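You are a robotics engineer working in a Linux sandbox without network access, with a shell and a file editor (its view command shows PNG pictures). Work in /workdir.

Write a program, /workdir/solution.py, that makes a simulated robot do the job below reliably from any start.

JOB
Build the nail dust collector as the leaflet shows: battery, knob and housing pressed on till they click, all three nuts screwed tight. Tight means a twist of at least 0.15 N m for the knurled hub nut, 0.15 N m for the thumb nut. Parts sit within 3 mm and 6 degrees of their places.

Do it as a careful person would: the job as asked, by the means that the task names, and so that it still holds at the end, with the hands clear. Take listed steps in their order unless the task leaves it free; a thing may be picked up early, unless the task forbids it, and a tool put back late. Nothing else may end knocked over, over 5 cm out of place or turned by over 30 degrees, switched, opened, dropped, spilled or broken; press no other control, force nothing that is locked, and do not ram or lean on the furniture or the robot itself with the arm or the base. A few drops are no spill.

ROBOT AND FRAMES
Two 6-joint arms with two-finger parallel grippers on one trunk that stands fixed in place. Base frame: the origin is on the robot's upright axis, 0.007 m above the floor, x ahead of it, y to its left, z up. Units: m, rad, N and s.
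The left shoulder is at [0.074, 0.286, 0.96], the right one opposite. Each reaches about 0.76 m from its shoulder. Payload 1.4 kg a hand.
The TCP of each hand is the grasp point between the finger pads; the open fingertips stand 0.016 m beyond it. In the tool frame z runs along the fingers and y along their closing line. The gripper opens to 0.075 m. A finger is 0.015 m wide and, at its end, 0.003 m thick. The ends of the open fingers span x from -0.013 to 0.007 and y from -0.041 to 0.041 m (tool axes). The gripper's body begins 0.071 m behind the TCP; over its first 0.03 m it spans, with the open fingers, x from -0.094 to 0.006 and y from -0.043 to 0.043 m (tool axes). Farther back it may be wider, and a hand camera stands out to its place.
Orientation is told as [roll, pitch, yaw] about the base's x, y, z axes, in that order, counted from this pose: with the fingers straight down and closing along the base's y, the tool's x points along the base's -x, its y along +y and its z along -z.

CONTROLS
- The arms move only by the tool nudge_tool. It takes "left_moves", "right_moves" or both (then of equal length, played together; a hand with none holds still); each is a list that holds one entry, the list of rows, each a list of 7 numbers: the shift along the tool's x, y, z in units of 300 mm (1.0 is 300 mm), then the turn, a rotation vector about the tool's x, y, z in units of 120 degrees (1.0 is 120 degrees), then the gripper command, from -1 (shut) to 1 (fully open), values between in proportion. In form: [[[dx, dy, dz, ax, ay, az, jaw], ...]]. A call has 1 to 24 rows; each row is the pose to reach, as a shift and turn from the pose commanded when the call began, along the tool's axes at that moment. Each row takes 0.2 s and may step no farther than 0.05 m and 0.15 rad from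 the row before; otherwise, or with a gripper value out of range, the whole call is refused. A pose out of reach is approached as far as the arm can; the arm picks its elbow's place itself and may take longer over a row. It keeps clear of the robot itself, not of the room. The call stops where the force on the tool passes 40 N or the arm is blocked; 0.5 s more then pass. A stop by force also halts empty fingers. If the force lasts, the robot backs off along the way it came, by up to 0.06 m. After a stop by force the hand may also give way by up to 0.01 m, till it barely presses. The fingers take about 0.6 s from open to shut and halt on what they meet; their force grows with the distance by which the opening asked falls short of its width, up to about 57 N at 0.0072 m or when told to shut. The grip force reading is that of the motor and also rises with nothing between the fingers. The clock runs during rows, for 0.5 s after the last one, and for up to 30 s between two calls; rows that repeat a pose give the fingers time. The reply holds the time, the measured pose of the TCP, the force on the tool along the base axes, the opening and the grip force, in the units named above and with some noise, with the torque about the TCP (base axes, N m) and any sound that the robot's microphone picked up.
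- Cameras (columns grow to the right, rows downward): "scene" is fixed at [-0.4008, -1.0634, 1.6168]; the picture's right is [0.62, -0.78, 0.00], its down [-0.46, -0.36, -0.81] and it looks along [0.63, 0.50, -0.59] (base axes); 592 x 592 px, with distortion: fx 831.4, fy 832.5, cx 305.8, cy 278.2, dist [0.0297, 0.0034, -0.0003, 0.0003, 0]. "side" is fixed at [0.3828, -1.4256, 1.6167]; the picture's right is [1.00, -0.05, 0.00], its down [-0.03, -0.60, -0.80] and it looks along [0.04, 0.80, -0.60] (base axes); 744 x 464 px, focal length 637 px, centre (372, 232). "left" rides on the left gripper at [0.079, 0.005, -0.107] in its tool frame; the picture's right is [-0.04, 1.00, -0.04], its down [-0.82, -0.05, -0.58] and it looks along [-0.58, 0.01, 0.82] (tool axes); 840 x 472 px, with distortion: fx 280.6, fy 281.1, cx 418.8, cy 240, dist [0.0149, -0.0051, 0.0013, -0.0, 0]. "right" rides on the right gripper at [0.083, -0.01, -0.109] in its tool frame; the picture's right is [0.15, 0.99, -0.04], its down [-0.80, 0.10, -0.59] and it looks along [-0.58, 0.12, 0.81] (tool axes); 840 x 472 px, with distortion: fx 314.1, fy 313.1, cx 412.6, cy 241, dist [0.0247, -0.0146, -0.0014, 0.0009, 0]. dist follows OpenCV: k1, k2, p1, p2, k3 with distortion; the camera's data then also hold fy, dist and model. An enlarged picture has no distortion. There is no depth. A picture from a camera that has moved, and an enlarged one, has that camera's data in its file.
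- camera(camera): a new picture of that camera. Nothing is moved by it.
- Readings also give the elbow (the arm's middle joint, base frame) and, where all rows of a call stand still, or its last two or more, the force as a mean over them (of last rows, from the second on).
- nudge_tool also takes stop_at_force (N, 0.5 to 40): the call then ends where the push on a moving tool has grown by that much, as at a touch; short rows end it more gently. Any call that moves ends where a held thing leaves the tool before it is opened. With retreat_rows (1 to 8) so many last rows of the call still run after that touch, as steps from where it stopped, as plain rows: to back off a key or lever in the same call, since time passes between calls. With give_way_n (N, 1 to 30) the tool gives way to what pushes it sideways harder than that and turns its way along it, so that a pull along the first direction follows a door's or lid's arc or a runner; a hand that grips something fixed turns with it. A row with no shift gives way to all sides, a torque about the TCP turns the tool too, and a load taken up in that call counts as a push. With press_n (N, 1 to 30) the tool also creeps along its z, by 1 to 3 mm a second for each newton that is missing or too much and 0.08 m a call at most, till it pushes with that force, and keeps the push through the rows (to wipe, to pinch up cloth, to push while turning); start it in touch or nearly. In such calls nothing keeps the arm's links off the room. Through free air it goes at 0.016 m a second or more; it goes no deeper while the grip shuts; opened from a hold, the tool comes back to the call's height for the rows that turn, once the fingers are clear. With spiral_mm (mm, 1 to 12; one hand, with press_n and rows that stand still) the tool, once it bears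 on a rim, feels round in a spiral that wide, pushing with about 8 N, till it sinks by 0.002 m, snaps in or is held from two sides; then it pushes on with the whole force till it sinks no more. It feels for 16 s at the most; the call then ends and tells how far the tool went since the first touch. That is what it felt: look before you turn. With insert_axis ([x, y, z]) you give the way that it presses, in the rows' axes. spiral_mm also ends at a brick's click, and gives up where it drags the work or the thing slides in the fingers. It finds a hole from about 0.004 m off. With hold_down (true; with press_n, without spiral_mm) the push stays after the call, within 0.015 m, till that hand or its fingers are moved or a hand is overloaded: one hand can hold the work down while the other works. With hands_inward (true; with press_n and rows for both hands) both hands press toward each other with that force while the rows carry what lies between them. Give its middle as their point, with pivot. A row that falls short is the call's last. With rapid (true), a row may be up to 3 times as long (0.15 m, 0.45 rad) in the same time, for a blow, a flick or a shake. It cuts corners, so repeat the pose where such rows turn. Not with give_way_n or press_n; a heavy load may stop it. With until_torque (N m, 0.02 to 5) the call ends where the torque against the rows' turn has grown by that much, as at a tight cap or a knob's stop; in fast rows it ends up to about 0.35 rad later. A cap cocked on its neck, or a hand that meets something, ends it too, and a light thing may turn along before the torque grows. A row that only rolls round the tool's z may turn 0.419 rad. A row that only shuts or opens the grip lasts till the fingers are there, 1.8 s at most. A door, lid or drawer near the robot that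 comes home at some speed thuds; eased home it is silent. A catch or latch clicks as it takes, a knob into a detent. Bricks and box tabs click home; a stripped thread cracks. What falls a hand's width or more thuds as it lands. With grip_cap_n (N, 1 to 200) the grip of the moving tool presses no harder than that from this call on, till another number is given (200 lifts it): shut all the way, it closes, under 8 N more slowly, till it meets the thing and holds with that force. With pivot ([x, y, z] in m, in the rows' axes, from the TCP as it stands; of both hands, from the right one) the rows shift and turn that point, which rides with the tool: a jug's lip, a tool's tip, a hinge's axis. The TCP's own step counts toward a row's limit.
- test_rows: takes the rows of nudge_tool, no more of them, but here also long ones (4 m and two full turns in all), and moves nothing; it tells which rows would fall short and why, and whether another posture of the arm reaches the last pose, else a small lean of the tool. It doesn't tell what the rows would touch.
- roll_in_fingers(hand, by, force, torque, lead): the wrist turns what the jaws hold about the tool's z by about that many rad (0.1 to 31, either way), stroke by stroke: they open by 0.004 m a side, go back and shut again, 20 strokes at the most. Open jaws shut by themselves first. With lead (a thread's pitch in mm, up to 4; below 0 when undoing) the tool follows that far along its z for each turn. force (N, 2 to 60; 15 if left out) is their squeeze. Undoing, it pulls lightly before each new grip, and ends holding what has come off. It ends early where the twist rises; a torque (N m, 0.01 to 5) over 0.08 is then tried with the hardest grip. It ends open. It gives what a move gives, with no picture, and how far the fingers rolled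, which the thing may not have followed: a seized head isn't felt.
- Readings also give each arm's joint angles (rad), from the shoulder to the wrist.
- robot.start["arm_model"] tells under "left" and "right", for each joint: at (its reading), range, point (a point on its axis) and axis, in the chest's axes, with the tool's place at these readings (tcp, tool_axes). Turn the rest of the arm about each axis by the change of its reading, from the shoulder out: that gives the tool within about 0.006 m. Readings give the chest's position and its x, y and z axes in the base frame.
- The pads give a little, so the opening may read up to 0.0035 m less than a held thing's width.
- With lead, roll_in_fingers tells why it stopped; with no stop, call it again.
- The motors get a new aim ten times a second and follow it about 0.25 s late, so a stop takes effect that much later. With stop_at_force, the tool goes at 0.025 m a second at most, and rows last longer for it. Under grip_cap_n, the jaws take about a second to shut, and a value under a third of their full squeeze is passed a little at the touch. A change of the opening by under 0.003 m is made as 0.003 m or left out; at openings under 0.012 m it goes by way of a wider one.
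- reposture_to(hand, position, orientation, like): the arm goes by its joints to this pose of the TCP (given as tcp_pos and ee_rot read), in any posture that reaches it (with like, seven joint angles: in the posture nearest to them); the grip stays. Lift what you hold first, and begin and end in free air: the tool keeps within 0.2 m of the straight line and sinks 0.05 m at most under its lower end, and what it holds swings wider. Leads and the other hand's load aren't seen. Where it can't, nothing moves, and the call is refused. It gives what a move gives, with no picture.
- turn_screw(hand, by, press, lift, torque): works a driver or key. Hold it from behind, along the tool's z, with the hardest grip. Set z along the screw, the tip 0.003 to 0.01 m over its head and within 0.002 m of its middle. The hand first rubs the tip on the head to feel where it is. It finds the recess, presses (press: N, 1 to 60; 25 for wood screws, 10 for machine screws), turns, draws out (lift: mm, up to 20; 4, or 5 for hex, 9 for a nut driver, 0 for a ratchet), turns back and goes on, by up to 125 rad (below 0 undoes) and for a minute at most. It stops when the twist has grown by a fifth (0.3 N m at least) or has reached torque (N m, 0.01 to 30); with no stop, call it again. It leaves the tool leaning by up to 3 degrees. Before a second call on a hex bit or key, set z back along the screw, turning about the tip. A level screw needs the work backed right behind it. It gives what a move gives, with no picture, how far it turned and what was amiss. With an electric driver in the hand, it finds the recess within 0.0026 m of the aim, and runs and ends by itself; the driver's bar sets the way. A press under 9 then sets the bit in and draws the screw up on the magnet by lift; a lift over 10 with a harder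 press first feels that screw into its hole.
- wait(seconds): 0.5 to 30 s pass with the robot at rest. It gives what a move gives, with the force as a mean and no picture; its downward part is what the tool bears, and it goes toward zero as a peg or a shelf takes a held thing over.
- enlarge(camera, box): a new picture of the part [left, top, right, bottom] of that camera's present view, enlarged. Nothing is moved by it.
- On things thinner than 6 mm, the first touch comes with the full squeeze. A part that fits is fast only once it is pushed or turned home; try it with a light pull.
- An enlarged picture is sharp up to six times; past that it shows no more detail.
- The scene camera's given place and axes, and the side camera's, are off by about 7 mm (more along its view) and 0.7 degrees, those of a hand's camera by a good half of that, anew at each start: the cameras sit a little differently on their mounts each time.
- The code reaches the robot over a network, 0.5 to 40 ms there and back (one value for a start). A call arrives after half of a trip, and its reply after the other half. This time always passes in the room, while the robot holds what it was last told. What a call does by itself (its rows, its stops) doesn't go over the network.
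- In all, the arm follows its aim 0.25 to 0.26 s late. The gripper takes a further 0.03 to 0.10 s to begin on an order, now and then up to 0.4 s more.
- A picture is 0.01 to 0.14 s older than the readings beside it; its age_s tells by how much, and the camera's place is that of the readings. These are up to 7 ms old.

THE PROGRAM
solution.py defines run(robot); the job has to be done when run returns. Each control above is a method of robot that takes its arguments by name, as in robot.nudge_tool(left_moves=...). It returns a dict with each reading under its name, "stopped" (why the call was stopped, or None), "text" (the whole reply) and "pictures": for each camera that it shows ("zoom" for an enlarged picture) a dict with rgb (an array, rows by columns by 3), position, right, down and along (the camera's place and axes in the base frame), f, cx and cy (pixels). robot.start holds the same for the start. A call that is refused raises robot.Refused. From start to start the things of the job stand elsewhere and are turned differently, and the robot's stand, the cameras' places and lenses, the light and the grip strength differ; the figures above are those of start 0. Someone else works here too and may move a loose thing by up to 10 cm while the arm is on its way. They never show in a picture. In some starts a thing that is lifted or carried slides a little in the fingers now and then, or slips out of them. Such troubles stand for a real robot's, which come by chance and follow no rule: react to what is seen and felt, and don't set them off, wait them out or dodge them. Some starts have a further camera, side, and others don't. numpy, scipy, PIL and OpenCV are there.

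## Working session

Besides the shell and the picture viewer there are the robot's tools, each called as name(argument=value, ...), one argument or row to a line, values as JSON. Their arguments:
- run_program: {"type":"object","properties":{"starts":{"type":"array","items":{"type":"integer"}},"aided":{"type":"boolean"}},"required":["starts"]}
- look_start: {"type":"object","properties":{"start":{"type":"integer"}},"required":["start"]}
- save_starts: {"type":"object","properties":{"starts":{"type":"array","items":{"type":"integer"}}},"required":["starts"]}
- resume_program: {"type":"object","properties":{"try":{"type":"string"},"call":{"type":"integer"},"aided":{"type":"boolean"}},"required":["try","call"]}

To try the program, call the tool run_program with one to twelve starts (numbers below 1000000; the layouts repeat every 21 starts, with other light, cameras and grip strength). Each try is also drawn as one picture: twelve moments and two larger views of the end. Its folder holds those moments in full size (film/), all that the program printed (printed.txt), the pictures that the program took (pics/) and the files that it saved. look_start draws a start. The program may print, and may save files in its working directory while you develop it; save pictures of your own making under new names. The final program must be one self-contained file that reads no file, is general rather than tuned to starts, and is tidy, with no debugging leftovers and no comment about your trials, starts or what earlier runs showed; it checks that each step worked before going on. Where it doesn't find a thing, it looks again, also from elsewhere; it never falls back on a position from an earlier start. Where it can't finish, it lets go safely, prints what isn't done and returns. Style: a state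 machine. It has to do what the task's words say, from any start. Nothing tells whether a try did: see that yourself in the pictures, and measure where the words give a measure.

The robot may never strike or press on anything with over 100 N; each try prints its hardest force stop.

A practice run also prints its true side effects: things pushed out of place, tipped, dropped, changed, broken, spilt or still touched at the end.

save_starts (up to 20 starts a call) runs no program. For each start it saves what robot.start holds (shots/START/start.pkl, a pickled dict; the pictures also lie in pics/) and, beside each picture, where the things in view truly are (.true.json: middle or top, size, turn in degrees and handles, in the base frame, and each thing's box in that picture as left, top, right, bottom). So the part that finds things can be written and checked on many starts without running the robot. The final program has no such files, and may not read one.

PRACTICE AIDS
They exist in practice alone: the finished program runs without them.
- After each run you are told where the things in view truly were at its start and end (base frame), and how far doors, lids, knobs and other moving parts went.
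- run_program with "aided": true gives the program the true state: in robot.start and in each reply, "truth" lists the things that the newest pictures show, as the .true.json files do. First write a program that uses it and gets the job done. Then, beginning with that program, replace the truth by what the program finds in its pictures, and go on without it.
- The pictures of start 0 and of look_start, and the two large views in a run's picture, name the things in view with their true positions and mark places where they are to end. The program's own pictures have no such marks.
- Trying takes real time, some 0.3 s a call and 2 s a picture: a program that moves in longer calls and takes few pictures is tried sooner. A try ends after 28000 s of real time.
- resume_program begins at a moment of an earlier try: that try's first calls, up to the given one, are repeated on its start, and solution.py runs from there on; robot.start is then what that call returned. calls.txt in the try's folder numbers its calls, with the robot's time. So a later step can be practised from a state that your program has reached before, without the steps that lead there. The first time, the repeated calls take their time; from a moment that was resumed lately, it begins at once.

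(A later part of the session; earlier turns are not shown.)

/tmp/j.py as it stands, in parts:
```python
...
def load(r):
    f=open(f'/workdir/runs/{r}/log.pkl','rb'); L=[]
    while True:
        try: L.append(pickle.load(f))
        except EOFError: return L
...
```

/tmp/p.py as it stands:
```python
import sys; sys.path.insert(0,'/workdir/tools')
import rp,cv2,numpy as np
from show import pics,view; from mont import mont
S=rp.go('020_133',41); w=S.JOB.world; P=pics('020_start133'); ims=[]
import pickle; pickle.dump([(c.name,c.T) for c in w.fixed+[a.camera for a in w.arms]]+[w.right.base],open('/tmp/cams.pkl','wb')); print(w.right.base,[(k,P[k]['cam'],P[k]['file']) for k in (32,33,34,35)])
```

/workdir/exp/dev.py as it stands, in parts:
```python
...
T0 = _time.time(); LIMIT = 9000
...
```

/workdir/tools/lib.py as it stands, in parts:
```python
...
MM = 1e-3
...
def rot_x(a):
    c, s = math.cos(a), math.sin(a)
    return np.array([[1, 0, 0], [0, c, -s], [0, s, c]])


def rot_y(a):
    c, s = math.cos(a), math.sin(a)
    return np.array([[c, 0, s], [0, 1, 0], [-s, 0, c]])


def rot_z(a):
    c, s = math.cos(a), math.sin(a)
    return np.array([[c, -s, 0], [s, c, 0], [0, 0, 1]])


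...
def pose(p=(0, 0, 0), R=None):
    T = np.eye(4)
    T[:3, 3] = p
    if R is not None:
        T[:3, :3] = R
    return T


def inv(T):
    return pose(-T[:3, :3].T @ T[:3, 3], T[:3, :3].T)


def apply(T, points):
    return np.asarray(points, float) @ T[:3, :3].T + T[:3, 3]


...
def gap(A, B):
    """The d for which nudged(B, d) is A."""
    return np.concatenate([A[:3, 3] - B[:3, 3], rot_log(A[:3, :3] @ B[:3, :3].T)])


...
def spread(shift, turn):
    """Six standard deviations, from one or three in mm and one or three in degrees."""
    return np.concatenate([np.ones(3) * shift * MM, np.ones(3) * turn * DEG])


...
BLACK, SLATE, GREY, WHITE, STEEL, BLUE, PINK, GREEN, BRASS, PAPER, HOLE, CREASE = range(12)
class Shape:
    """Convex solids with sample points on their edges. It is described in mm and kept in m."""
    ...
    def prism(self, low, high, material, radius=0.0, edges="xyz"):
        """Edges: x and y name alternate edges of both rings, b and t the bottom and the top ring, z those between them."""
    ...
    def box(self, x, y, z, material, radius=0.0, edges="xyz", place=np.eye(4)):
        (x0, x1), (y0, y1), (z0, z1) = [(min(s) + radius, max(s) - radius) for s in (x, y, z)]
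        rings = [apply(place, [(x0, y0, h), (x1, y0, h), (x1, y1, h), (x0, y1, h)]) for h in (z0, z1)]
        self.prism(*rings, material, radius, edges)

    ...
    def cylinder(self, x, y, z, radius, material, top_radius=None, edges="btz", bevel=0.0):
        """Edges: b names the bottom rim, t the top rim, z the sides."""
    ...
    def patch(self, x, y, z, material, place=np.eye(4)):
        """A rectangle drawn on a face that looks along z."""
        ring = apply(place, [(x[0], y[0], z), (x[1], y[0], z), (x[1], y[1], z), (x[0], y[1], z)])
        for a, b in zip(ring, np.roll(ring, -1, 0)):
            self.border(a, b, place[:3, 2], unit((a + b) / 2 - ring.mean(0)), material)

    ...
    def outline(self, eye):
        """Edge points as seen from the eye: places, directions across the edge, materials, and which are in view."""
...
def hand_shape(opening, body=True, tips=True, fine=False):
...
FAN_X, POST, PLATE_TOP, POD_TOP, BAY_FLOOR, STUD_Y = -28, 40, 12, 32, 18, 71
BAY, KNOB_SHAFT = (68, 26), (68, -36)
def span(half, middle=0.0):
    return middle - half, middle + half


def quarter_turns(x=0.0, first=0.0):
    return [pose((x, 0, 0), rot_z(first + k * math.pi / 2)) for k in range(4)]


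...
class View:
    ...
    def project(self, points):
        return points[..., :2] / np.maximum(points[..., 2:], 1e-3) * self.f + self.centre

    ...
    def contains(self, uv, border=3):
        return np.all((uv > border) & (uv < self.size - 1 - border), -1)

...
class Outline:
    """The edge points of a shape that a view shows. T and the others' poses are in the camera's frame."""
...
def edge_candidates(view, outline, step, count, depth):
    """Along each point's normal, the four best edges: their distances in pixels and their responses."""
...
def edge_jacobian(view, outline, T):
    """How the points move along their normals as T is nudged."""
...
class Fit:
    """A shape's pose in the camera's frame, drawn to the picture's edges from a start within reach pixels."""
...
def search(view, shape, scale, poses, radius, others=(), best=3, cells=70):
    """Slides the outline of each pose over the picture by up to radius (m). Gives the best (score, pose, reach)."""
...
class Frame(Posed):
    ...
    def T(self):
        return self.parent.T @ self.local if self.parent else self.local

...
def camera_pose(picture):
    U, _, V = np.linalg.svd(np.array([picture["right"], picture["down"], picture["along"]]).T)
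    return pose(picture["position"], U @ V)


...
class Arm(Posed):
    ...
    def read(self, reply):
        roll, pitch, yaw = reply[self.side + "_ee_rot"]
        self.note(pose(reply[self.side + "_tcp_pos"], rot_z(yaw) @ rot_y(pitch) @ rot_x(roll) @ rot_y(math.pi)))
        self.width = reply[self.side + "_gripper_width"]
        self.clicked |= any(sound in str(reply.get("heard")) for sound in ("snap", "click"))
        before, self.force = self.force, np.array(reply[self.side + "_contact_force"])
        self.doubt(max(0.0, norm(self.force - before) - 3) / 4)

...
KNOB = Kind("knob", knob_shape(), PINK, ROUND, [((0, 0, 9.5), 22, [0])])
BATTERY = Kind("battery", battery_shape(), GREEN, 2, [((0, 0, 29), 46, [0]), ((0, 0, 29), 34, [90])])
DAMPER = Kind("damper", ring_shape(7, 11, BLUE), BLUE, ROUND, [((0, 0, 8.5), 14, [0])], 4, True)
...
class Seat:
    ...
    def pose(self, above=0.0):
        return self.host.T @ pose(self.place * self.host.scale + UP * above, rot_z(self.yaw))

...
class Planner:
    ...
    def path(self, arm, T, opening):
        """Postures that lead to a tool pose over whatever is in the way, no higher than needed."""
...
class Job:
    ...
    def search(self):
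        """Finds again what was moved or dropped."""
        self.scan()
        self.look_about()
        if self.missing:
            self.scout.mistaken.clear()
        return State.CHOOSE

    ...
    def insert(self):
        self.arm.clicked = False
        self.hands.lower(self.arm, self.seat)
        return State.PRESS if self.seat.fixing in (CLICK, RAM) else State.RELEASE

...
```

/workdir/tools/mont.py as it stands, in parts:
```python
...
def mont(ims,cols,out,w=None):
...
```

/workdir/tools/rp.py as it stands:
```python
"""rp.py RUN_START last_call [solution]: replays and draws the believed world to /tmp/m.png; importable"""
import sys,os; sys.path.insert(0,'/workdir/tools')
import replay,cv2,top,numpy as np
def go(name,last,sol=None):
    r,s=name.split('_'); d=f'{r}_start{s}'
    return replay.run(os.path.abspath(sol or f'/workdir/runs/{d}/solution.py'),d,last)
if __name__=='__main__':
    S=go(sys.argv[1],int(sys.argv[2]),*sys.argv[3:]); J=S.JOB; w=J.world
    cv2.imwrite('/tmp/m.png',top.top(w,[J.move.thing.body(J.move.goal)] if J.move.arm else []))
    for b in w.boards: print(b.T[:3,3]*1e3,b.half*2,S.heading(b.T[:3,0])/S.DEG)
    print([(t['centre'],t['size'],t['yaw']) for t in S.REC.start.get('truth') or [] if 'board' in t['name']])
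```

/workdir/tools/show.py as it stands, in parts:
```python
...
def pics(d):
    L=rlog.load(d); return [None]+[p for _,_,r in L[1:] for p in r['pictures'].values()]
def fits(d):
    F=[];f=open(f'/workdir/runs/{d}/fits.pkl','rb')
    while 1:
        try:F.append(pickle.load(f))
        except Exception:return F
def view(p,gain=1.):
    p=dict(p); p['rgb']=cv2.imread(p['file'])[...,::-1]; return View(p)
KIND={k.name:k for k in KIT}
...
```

View /tmp/m.png

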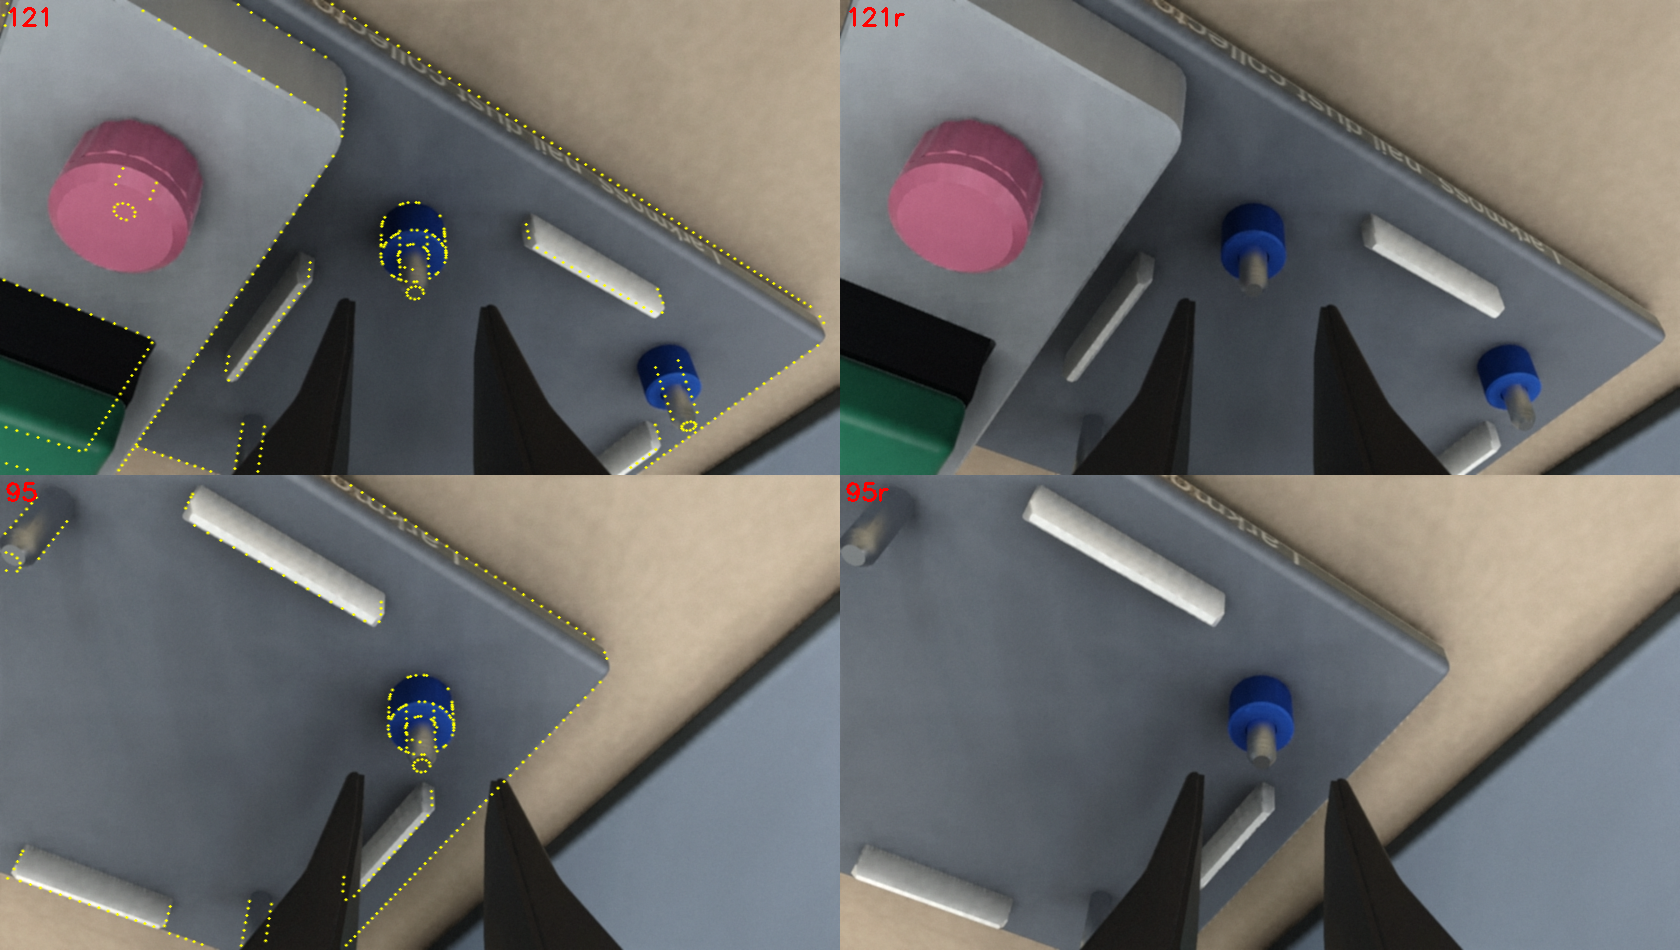

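```bash
cd /workdir && ls -t tools exp /tmp/*.py | head -70; for f in tools/cal*.py tools/ba*.py; do echo == $f; head -60 $f; done 2>/dev/null | head -120
```

```text
/tmp/df.py
/tmp/de2.py
/tmp/de.py
/tmp/e1.py
/tmp/dm.py
/tmp/ex.py
/tmp/tk.py
/tmp/sl.py
/tmp/j.py
/tmp/ends.py
/tmp/t3.py
/tmp/t2.py
/tmp/t.py
/tmp/e.py
/tmp/dbg.py
/tmp/r.py
/tmp/q.py
/tmp/p.py
/tmp/v.py
/tmp/l.py
/tmp/c.py
/tmp/o.py
/tmp/fr.py
/tmp/c2.py
/tmp/kin.py

tools:
lib.py
crop.py
dry.py
dumpvotes.py
rp.py
tr.py
vs.py
replay.py
plot.py
lag.py
show.py
top.py
tscan.py
emu.py
sscan.py
ed.py
devmodels.py
rlog.py
params.json
shapefit.py
truth.py
mont.py

exp:
sol020.py
dev.py
part.py
g1.py
sol016.py
s1.py
seed.py
p3.py
p2.py
p1.py
e2.py
e1.py
simple.py
== tools/cal*.py
== tools/ba*.py
```

```bash
cd /workdir && cat tools/shapefit.py | head -70; sed -n 95,163p src/20_shape.py
```

```text
import sys,time,json; sys.path.insert(0,'/workdir/tools')
from rlog import *; from mont import mont; from devmodels import *
def refine(build,p,V,fixed=(),sched=(10,8,6,5,4,3,3),prior=3.0):
    for reach in sched:
        sh=build(p); keys=[k for k in p if k not in fixed]; alt=[]
        for k in keys:
            for d in(.01,-.01):
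                q=P(p);q[k]+=d;s2=build(q)
                if len(s2.anchor)==len(sh.anchor): break
            alt.append((s2,d))
        H=np.eye(len(keys))/prior**2;g=np.zeros(len(keys));sc_=[]
        for w in V:
            v=w['v'];f=Fit(v,sh,w['sc'],w['T'],w['T0'],w['C'],w.get('oth',()),reach=reach); w['T']=f.T; w['score']=f.score;w['fit']=f; sc_.append(f.score)
            if f.score<.25: v.blurred={}; continue
            o=Outline(v,sh,w['sc'],f.T,w.get('oth',()),900); pl,rs=edge_candidates(v,o,1.,int(reach*1.5)); v.blurred={}
            sg=reach/2.5; odds=rs**2*np.exp(-.5*(pl/sg)**2);tot=odds.sum(1);miss=(odds*pl).sum(1)/(tot+1e-9);wt=o.weight*tot/(tot+.1)/sg**2*.2
            J,_=edge_jacobian(v,o,f.T); eye=inv(f.T)[:3,3]/w['sc']
            K=np.array([np.sum((v.project(apply(f.T,s2.outline(eye)[0][o.index]*w['sc']))-o.uv)*o.normal,1)/d for s2,d in alt]).T
            K[np.abs(K)>80]=0
            A=J.T@(J*wt[:,None])+np.linalg.inv(w['C']);Bm=J.T@(K*wt[:,None]);Ai=np.linalg.inv(A)
            H+=K.T@(K*wt[:,None])-Bm.T@Ai@Bm; g+=K.T@(wt*miss)-Bm.T@Ai@(J.T@(wt*miss)+np.linalg.inv(w['C'])@gap(w['T0'],f.T))
        d=np.linalg.solve(H,g)
        for k,x in zip(keys,d): p[k]+=x*1.2
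    print('score',np.round(np.percentile(sc_,[10,50,90]),2),{k:round(float(x),2) for k,x in p.items()})
    return p
SC={13:1.025,4:.926,3:.944}
if __name__=='__main__':
  try: PP=json.load(open('/workdir/tools/params.json'))
  except: PP={}
  ims=[]
  for n in B:
    if sys.argv[1:] and not any(a in n for a in sys.argv[1:]): continue
    p=P(PP.get(n,{})); sh=B[n](p); V=[]
    for st,sc in SC.items():
        L=load(f'007_start{st}'); D=byname(f'007_start{st}')
        for i in D.get(n,[])[::3 if 'chas' in n else 1]:
            pc=pic(L,i); v=view(pc); C=inv(campose(pc))
            t=min([t for t in L[0][2]['truth'] if t['name']==n],key=lambda t:norm(v.project(apply(C,t['centre']))-v.size/2))
            Ts=[C@truepose(t,sh,sc)]
            if 'batt' in n: Ts=[C@pose(t['centre'],rot_z(a)@rot_y(math.pi/2))@pose(-sh.middle*sc) for a in np.arange(0,6.28,.2)]
            cov=np.diag([.02]*3+[.1]*3)**2
            fs=[(Fit(v,sh,sc,T,T,cov,reach=r*1.5),T) for _,T,r in search(v,sh,sc,Ts,.03)]
            if fs:
                f,T=max(fs,key=lambda x:x[0].score); v.blurred={}
                V.append(dict(v=v,sc=sc,T=f.T,T0=T,C=cov))
    print(n,len(V),end=' ')
    refine(B[n],p,V,{'fan housing':['a'],'pleated filter':['a'],'top grille':['a'],'fan motor':['d'],'impeller':['R'],'battery pack':['b'],'collector chassis':[]}.get(n,['r']))
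    PP[n]=p; w=sorted(V,key=lambda w:w['score'])[len(V)//2]; ims.append(draw(w['v'],B[n](p),w['sc'],w['T'])[:,150:-150])
  json.dump(PP,open('/workdir/tools/params.json','w')); mont(ims,4,'/workdir/pics/a.png',480)
        self.samples += [[*apply(place, s[:3]), *(np.reshape(s[3:12], (3, 3)) @ R.T).ravel(), *s[12:15],
                          s[15] + first * (s[15] >= 0)] for s in other.samples]
        self.solids += [(normals @ R.T, offsets + normals @ R.T @ place[:3, 3], material, apply(place, corners))
                        for normals, offsets, material, corners in other.solids]

    def done(self):
        s = np.array(self.samples).reshape(-1, 16)
        s = s[np.random.default_rng(0).permutation(len(s))]
        self.anchor, self.tangent, self.n1, self.n2 = s[:, 0:3] * MM, s[:, 3:6], s[:, 6:9], s[:, 9:12]
        self.radius, self.side = s[:, 12] * MM, s[:, 13]
        self.material, self.owner = s[:, 14].astype(int), s[:, 15].astype(int)
        self.normals = np.vstack([solid[0] for solid in self.solids])
        self.offsets = np.concatenate([solid[1] for solid in self.solids]) * MM
        self.first = np.cumsum([0] + [len(solid[1]) for solid in self.solids[:-1]])
        self.materials = np.array([solid[2] for solid in self.solids])
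        self.corners = np.vstack([solid[3] for solid in self.solids]) * MM
        self.low, self.high = self.corners.min(0), self.corners.max(0)
        self.middle = (self.low + self.high) / 2
        self.extent = np.linalg.norm(self.corners - self.middle, axis=1).max()
        self.probes = np.vstack([self.corners, self.anchor[:200]])
        return self

    def hits(self, eye, points):
        """For each solid and ray from the eye, where the ray enters: 1 is at its point, inf is a miss."""
        along = (self.normals @ (points - eye).T).astype(np.float32)
        along[np.abs(along) < 1e-9] = 1e-9
        t = (self.offsets - self.normals @ eye).astype(np.float32)[:, None] / along
        inward, outward = np.where(along < 0, t, -np.inf), np.where(along > 0, t, np.inf)
        spans = list(zip(self.first, [*self.first[1:], None]))
        enter = np.array([inward[a:b].max(0) for a, b in spans])
        leave = np.array([outward[a:b].min(0) for a, b in spans])
        return np.where((enter < leave) & (enter > 0), enter, np.inf)

    def distance(self, points):
        """How far at least the points are from the shape; below zero inside it."""
        beyond = points @ self.normals.T - self.offsets
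        return np.maximum.reduceat(beyond, self.first, axis=1).min(1)

    def outline(self, eye):
        """Edge points as seen from the eye: places, directions across the edge, materials, and which are in view."""
        ray = eye - self.anchor
        across = np.cross(self.tangent, ray)
        clear = np.linalg.norm(across, axis=1)
        across, ray = unit(across), unit(ray)
        f1, f2 = np.sum(self.n1 * ray, 1), np.sum(self.n2 * ray, 1)
        drawn, smooth = self.owner < 0, self.side != 0
        outward = np.where(drawn[:, None], self.n2, self.n1 + self.n2)
        across *= np.where(smooth, self.side, np.sign(np.sum(across * outward, 1) + 1e-9))[:, None]
        crease = ~drawn & ~smooth & (f1 > 0.15) & (f2 > 0.15) & (self.radius < 1.1 * MM)
        shown = np.where(drawn, f1 > 0.2, np.where(smooth, clear > 2.5 * self.radius, (f1 * f2 < 0) | crease))
        grazing = np.minimum(self.radius / np.maximum(clear, 1e-9), 0.9)[:, None]
        toward = unit(ray - self.tangent * np.sum(ray * self.tangent, 1)[:, None])
        points = self.anchor + self.radius[:, None] * np.where(
            crease[:, None], unit(outward), across * np.sqrt(1 - grazing ** 2) + toward * grazing)
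        return points, across, np.where(crease, CREASE, self.material), shown


def separation(a, b, limit):
    """About how far apart two bodies (shape, scale, pose) are, up to the limit."""
    for (shape, scale, T), (other, other_scale, other_T) in ((a, b), (b, a)):
        relative = inv(T) @ other_T
        if norm(apply(relative, other.middle * other_scale) - shape.middle * scale) > (
                shape.extent * scale + other.extent * other_scale + limit):
            break
        points = apply(relative, other.probes * other_scale) / scale
        points = points[np.all((points > shape.low - abs(limit)) & (points < shape.high + abs(limit)), 1)]
        if len(points):
            limit = min(limit, shape.distance(points).min() * scale)
    return limit
```

```bash
cd /workdir && cat > tools/cal.py <<'EOF'
import sys,glob,re; sys.path.insert(0,'/workdir/tools')
from show import *
np.set_printoptions(precision=2,suppress=True,linewidth=200)
class PD(dict): __getattr__=dict.__getitem__
def hand_in(p):
    side=p['cam']; r=p['read']; ro,pi,ya=r[side+'_ee_rot']
    H=pose(r[side+'_tcp_pos'],rot_z(ya)@rot_y(pi)@rot_x(ro)@rot_y(math.pi))
    return (hand_shape(round(r[side+'_gripper_width']/MM),False),1.0,inv(camera_pose(p))@H)
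def collect(runs,want):
    """yields (run,state line,k,pic,fits,seat index)"""
    for d in sorted(glob.glob('/workdir/runs/'+runs+'_start*')):
        name=d.split('/')[-1]; P=pics(name); F={}
        for f in fits(name): F.setdefault(f[0],{})[f[1]]=f
        st='';done=0
        for l in open(d+'/my.txt'):
            if 'STATE' in l:
                done+='STATE check' in st and 'choose' in l
                st=l; k=0
            if '    fit [' in l:
                k+=1; n=int(l.split()[1][1:])
                if want(st,k) and n in F: yield name,st,n,P[n],F[n],done
def refine(build,p,V,fixed=(),sched=(6,5,4,4,3,3,3),prior=1.0):
    for reach in sched:
        sh=build(p); keys=[k for k in p if k not in fixed]; alt=[]
        for k in keys:
            for d in(.01,-.01):
                q=PD(p);q[k]+=d;s2=build(q)
                if len(s2.anchor)==len(sh.anchor): break
            alt.append((s2,d))
        H=np.eye(len(keys))/prior**2;g=np.zeros(len(keys));sc_=[]
        for w in V:
            v=view(w['p']);f=Fit(v,sh,w['sc'],w['T'],w['T0'],w['C'],w['oth'],reach=reach); w['T']=f.T; w['score']=f.score; sc_.append(f.score)
            if f.score<.25: continue
            o=Outline(v,sh,w['sc'],f.T,w['oth'],900); pl,rs=edge_candidates(v,o,1.,int(reach*1.5),4)
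            sg=reach/2.5; odds=rs**2*np.exp(-.5*(pl/sg)**2);tot=odds.sum(1);miss=(odds*pl).sum(1)/(tot+1e-9);wt=o.weight*tot/(tot+.1)/sg**2*.2
            J,_=edge_jacobian(v,o,f.T); eye=inv(f.T)[:3,3]/w['sc']
            K=np.array([np.sum((v.project(apply(f.T,s2.outline(eye)[0][o.index]*w['sc']))-o.uv)*o.normal,1)/d for s2,d in alt]).T
            K[np.abs(K)>80]=0
            A=J.T@(J*wt[:,None])+np.linalg.inv(w['C']);Bm=J.T@(K*wt[:,None]);Ai=np.linalg.inv(A)
            H+=K.T@(K*wt[:,None])-Bm.T@Ai@Bm; g+=K.T@(wt*miss)-Bm.T@Ai@(J.T@(wt*miss)+np.linalg.inv(w['C'])@gap(w['T0'],f.T))
        d=np.linalg.solve(H,g)
        for k,x in zip(keys,d): p[k]+=x*1.3
        print('score',np.round(np.percentile(sc_,[10,50,90]),3),' '.join(f'{k}={x:.2f}' for k,x in p.items()),flush=True)
    return p
def chassis(p):
    s = Shape(2.5)
    s.box(span(100), span(p.py), (0, p.top), SLATE, p.pr)
    r=p.cr
    s.box((p.x0, p.x1), span(p.hy-r), (p.top - 0.5, p.pod), GREY, 0.4, edges="y")
    s.box((p.x0+r, p.x1-r), span(p.hy), (p.top - 0.5, p.pod), GREY, 0.4, edges="x")
    for x, y in itertools.product((p.x0+r, p.x1-r), span(p.hy-r)):
        s.cylinder(x, y, (p.top, p.pod), r, GREY, edges="z")
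    s.patch(span(p.bw, p.bx), span(p.bl, p.by), p.pod, HOLE)
    def pin(x,y,z):
        s.spacing=1.2
        s.cylinder(x, y, (z[0], z[1] - p.cone), p.r, STEEL, edges="z")
        s.cylinder(x, y, (z[1] - p.cone, z[1]), p.r, STEEL, p.tip, edges="t")
        s.spacing=2.5
    pin(p.kx,p.ky, (p.pod, p.kz))
    for place in quarter_turns(p.fx):
        pin(*apply(place, (p.post, p.post, 0))[:2], (p.top, p.pz))
    for place in quarter_turns(p.cfx):
        s.box((p.c0,p.c1), span(p.cl), (p.cb, p.cz), WHITE, p.crad, place=place)
    return s.done()
if __name__=='__main__':
    V=[]
    places=[(KNOB,(*KNOB_SHAFT,34)),(BATTERY,(*BAY,BAY_FLOOR))]+[(DAMPER,(FAN_X+x,y,PLATE_TOP)) for x in span(POST) for y in span(POST)]
    for name,st,n,p,F,done in collect('02[01]',lambda st,k:re.search('release (damper|knob|batt)',st) or re.search('insert (knob|batt|motor)',st) and k==1):
        if 'chassis' not in F or not F['chassis'][5]: continue
        _,_,sc,C0,*_=F['chassis']
        oth=[hand_in(p)]+[(KIND[k].shape,sc,f[3]) for k,f in F.items() if k!='chassis']+[(k.shape,sc,C0@pose(np.array(x)*MM*sc)) for k,x in places[:done]]
        V.append(dict(p=p,sc=sc,T=C0,T0=C0,C=np.diag(spread(5,3)**2),oth=oth))
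    print(len(V))
    p=PD(py=70,top=12,pr=3.5,x0=41,x1=95,hy=64,cr=5,pod=32,bw=17.3,bl=23.3,bx=68,by=26,cone=2,r=3,tip=1.7,kx=68,ky=-36,kz=44,fx=-28,post=40,pz=34,cfx=-28,c0=54.4,c1=57.2,cl=20,cb=11.7,cz=20,crad=1.2)
    refine(chassis,p,V,fixed=('cone',))
    pickle.dump((dict(p),[{k:w[k] for k in('p','sc','T','score')} for w in V]),open('/tmp/cal.pkl','wb'))
EOF
export OMP_NUM_THREADS=1; time python tools/cal.py
```

```text
108
score [0.54 0.62 0.72] py=70.19 top=12.37 pr=4.56 x0=41.12 x1=95.32 hy=64.25 cr=5.59 pod=32.71 bw=17.55 bl=23.21 bx=68.11 by=25.64 cone=2.00 r=2.91 tip=1.72 kx=68.23 ky=-36.17 kz=43.37 fx=-27.87 post=40.04 pz=33.75 cfx=-28.13 c0=54.08 c1=57.26 cl=20.00 cb=12.34 cz=20.08 crad=0.66
score [0.58 0.67 0.76] py=70.15 top=12.46 pr=4.97 x0=41.15 x1=95.28 hy=64.20 cr=5.42 pod=32.83 bw=17.66 bl=23.10 bx=68.07 by=25.41 cone=2.00 r=2.93 tip=1.83 kx=68.22 ky=-36.03 kz=43.44 fx=-27.80 post=39.99 pz=33.51 cfx=-28.11 c0=53.87 c1=57.34 cl=20.22 cb=11.66 cz=20.63 crad=1.77
score [0.63 0.7  0.77] py=70.11 top=12.56 pr=5.07 x0=41.11 x1=95.25 hy=64.14 cr=5.35 pod=32.97 bw=17.79 bl=22.99 bx=67.91 by=25.28 cone=2.00 r=2.95 tip=1.82 kx=68.18 ky=-35.95 kz=43.53 fx=-27.80 post=39.98 pz=33.53 cfx=-28.05 c0=55.44 c1=55.73 cl=20.07 cb=11.88 cz=20.02 crad=0.97
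score [0.61 0.69 0.77] py=70.08 top=12.38 pr=4.99 x0=41.11 x1=95.25 hy=64.07 cr=5.29 pod=32.87 bw=17.88 bl=22.95 bx=67.84 by=25.23 cone=2.00 r=2.95 tip=1.82 kx=68.21 ky=-35.94 kz=43.51 fx=-27.78 post=39.97 pz=33.46 cfx=-28.03 c0=54.62 c1=56.49 cl=20.14 cb=11.01 cz=20.25 crad=1.37
score [0.67 0.75 0.83] py=70.05 top=12.55 pr=5.13 x0=41.05 x1=95.23 hy=64.02 cr=5.30 pod=33.03 bw=17.87 bl=22.92 bx=67.73 by=25.24 cone=2.00 r=2.96 tip=1.80 kx=68.17 ky=-35.88 kz=43.63 fx=-27.78 post=39.95 pz=33.61 cfx=-27.90 c0=56.38 c1=54.65 cl=19.97 cb=10.84 cz=19.84 crad=0.45
score [0.57 0.66 0.78] py=70.16 top=12.26 pr=5.51 x0=40.99 x1=95.22 hy=64.03 cr=5.48 pod=32.62 bw=17.83 bl=22.98 bx=67.63 by=25.39 cone=2.00 r=2.96 tip=1.77 kx=68.15 ky=-35.96 kz=43.27 fx=-27.80 post=39.93 pz=33.28 cfx=-27.98 c0=56.78 c1=54.04 cl=20.10 cb=10.84 cz=20.47 crad=1.25
score [0.65 0.74 0.82] py=70.06 top=12.30 pr=5.24 x0=41.03 x1=95.23 hy=63.96 cr=5.34 pod=32.73 bw=17.77 bl=22.91 bx=67.63 by=25.29 cone=2.00 r=2.96 tip=1.79 kx=68.16 ky=-35.88 kz=43.46 fx=-27.78 post=39.93 pz=33.38 cfx=-28.00 c0=56.88 c1=53.96 cl=19.95 cb=12.20 cz=19.82 crad=0.22
real	0m35.562s
user	0m35.273s
sys	0m0.236s
```

```bash
cd /workdir && python - <<'EOF'
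import sys; sys.path.insert(0,'tools')
from cal import *
p,V=pickle.load(open('/tmp/cal.pkl','rb'))
ims=[]
def crop(w,pt,half):
    v=view(w['p']); q=apply(w['T'],np.array(pt)*MM*w['sc']); c=v.project(q); h=half*MM*v.f/q[2]
    if q[2]<.03 or not v.contains(c,h*.8): return
    z=400/(2*h); M=np.array([[z,0,200-z*c[0]],[0,z,200-z*c[1]]])
    return v.f/q[2],cv2.warpAffine(cv2.imread(w['p']['file']),M,(400,400),flags=cv2.INTER_CUBIC)
for pts,half in (([(-28+55.8,18,16),(-28+55.8,-18,16)],9),([(-28+18,55.8,16),(-28-18,55.8,16)],9),([(-28+18,-55.8,16),(-28-18,-55.8,16)],9),([(-28-55.8,18,16),(-28-55.8,-18,16)],9),([(-97,67,6),(-97,-67,6),(97,67,6),(97,-67,6)],14),([(51,3,32),(85,49,32),(85,3,32)],12)):
    c=[x for w in V for pt in pts for x in [crop(w,pt,half)] if x]
    c.sort(key=lambda x:-x[0]); ims+=[c[0][1],c[4][1]]
mont(ims,4,'/tmp/m.png',400)
EOF
```

```text
(no output)
```

View /tmp/m.png

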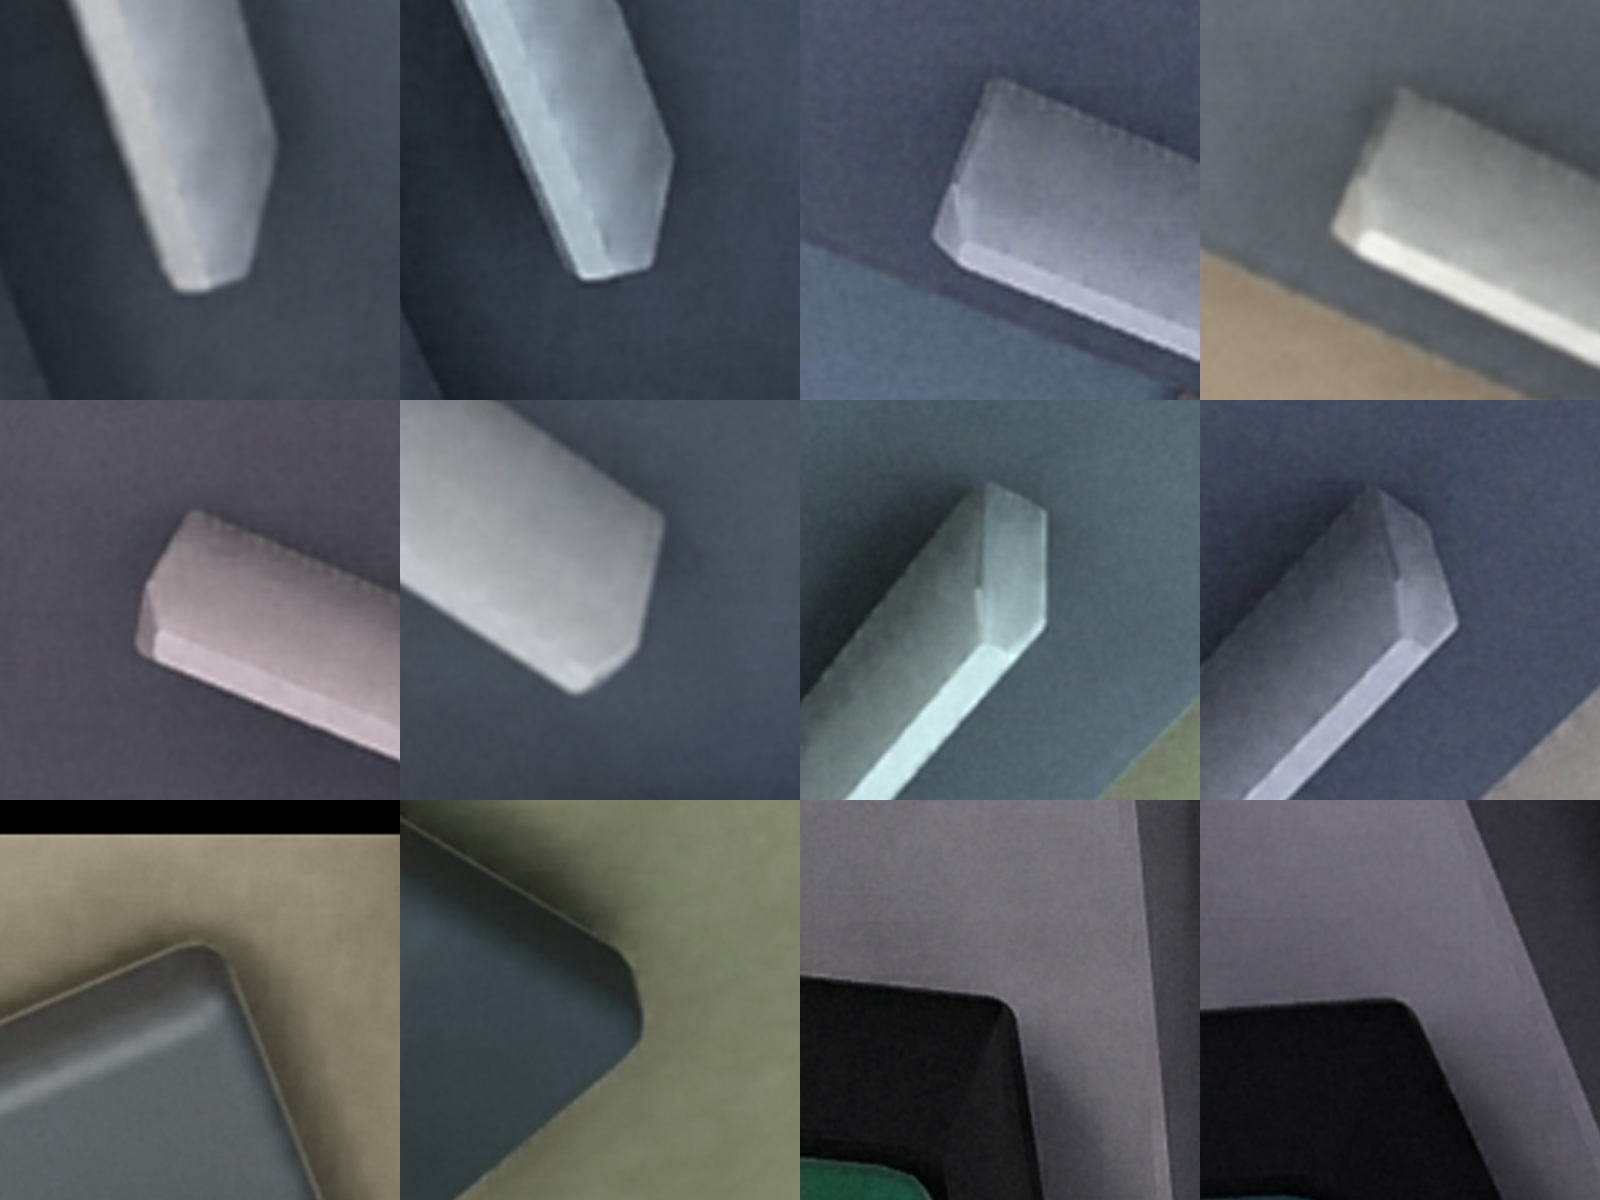

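```bash
cd /workdir && python - <<'EOF'
s=open('tools/cal.py').read()
s=s.replace('''        s.box((p.c0,p.c1), span(p.cl), (p.cb, p.cz), WHITE, p.crad, place=place)
''','''        low, high, top = (apply(place, [(x0, -y, z), (x1, -y, z), (x1, y, z), (x0, y, z)])
                          for x0, x1, y, z in ((p.c0,p.c1,p.cl,p.top),(p.c0,p.c1,p.cl,p.cm),(p.d0,p.d1,p.dl,p.cz)))
        s.prism(low, high, WHITE, edges="bz")
        s.prism(high, top, WHITE, edges="tz")
''').replace("c0=54.4,c1=57.2,cl=20,cb=11.7,cz=20,crad=1.2","c0=54.2,c1=57.4,cl=20,cm=17.5,cz=20,d0=55.1,d1=56.5,dl=19.2,z0=0,z1=12")
s=s.replace("(0, p.top), SLATE","(p.z0, p.z1), SLATE").replace("fixed=('cone',)","fixed=('cone','top','cm'),sched=(6,5,4,4,3,3,3,3,3)").replace("x*1.3","x*1.1")
open('tools/cal.py','w').write(s)
EOF
export OMP_NUM_THREADS=1; time python tools/cal.py | tail -4
```

```text
score [0.68 0.76 0.83] py=70.03 top=12.00 pr=3.45 x0=41.01 x1=95.29 hy=64.05 cr=5.16 pod=32.91 bw=17.84 bl=23.03 bx=67.65 by=25.40 cone=2.00 r=2.96 tip=1.80 kx=68.20 ky=-36.00 kz=43.63 fx=-27.96 post=40.03 pz=33.74 cfx=-28.04 c0=53.42 c1=57.67 cl=19.85 cm=17.50 cz=20.75 d0=54.58 d1=56.52 dl=19.09 z0=0.95 z1=11.92
score [0.68 0.76 0.83] py=70.02 top=12.00 pr=3.41 x0=41.00 x1=95.29 hy=64.05 cr=5.16 pod=32.92 bw=17.82 bl=23.03 bx=67.63 by=25.40 cone=2.00 r=2.96 tip=1.79 kx=68.20 ky=-36.01 kz=43.65 fx=-27.97 post=40.03 pz=33.74 cfx=-28.04 c0=53.42 c1=57.67 cl=19.85 cm=17.50 cz=20.75 d0=54.59 d1=56.52 dl=19.09 z0=1.00 z1=11.90
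score [0.69 0.76 0.83] py=70.03 top=12.00 pr=3.39 x0=41.00 x1=95.29 hy=64.05 cr=5.16 pod=32.92 bw=17.82 bl=23.03 bx=67.62 by=25.40 cone=2.00 r=2.96 tip=1.79 kx=68.20 ky=-36.01 kz=43.66 fx=-27.96 post=40.03 pz=33.74 cfx=-28.04 c0=53.42 c1=57.67 cl=19.85 cm=17.50 cz=20.75 d0=54.58 d1=56.52 dl=19.09 z0=1.04 z1=11.88
score [0.68 0.76 0.83] py=70.02 top=12.00 pr=3.41 x0=41.00 x1=95.29 hy=64.05 cr=5.16 pod=32.92 bw=17.81 bl=23.03 bx=67.62 by=25.40 cone=2.00 r=2.96 tip=1.79 kx=68.20 ky=-36.01 kz=43.66 fx=-27.97 post=40.03 pz=33.74 cfx=-28.04 c0=53.42 c1=57.67 cl=19.85 cm=17.50 cz=20.75 d0=54.58 d1=56.52 dl=19.09 z0=1.03 z1=11.89
real	0m47.706s
user	0m47.333s
sys	0m0.315s
```

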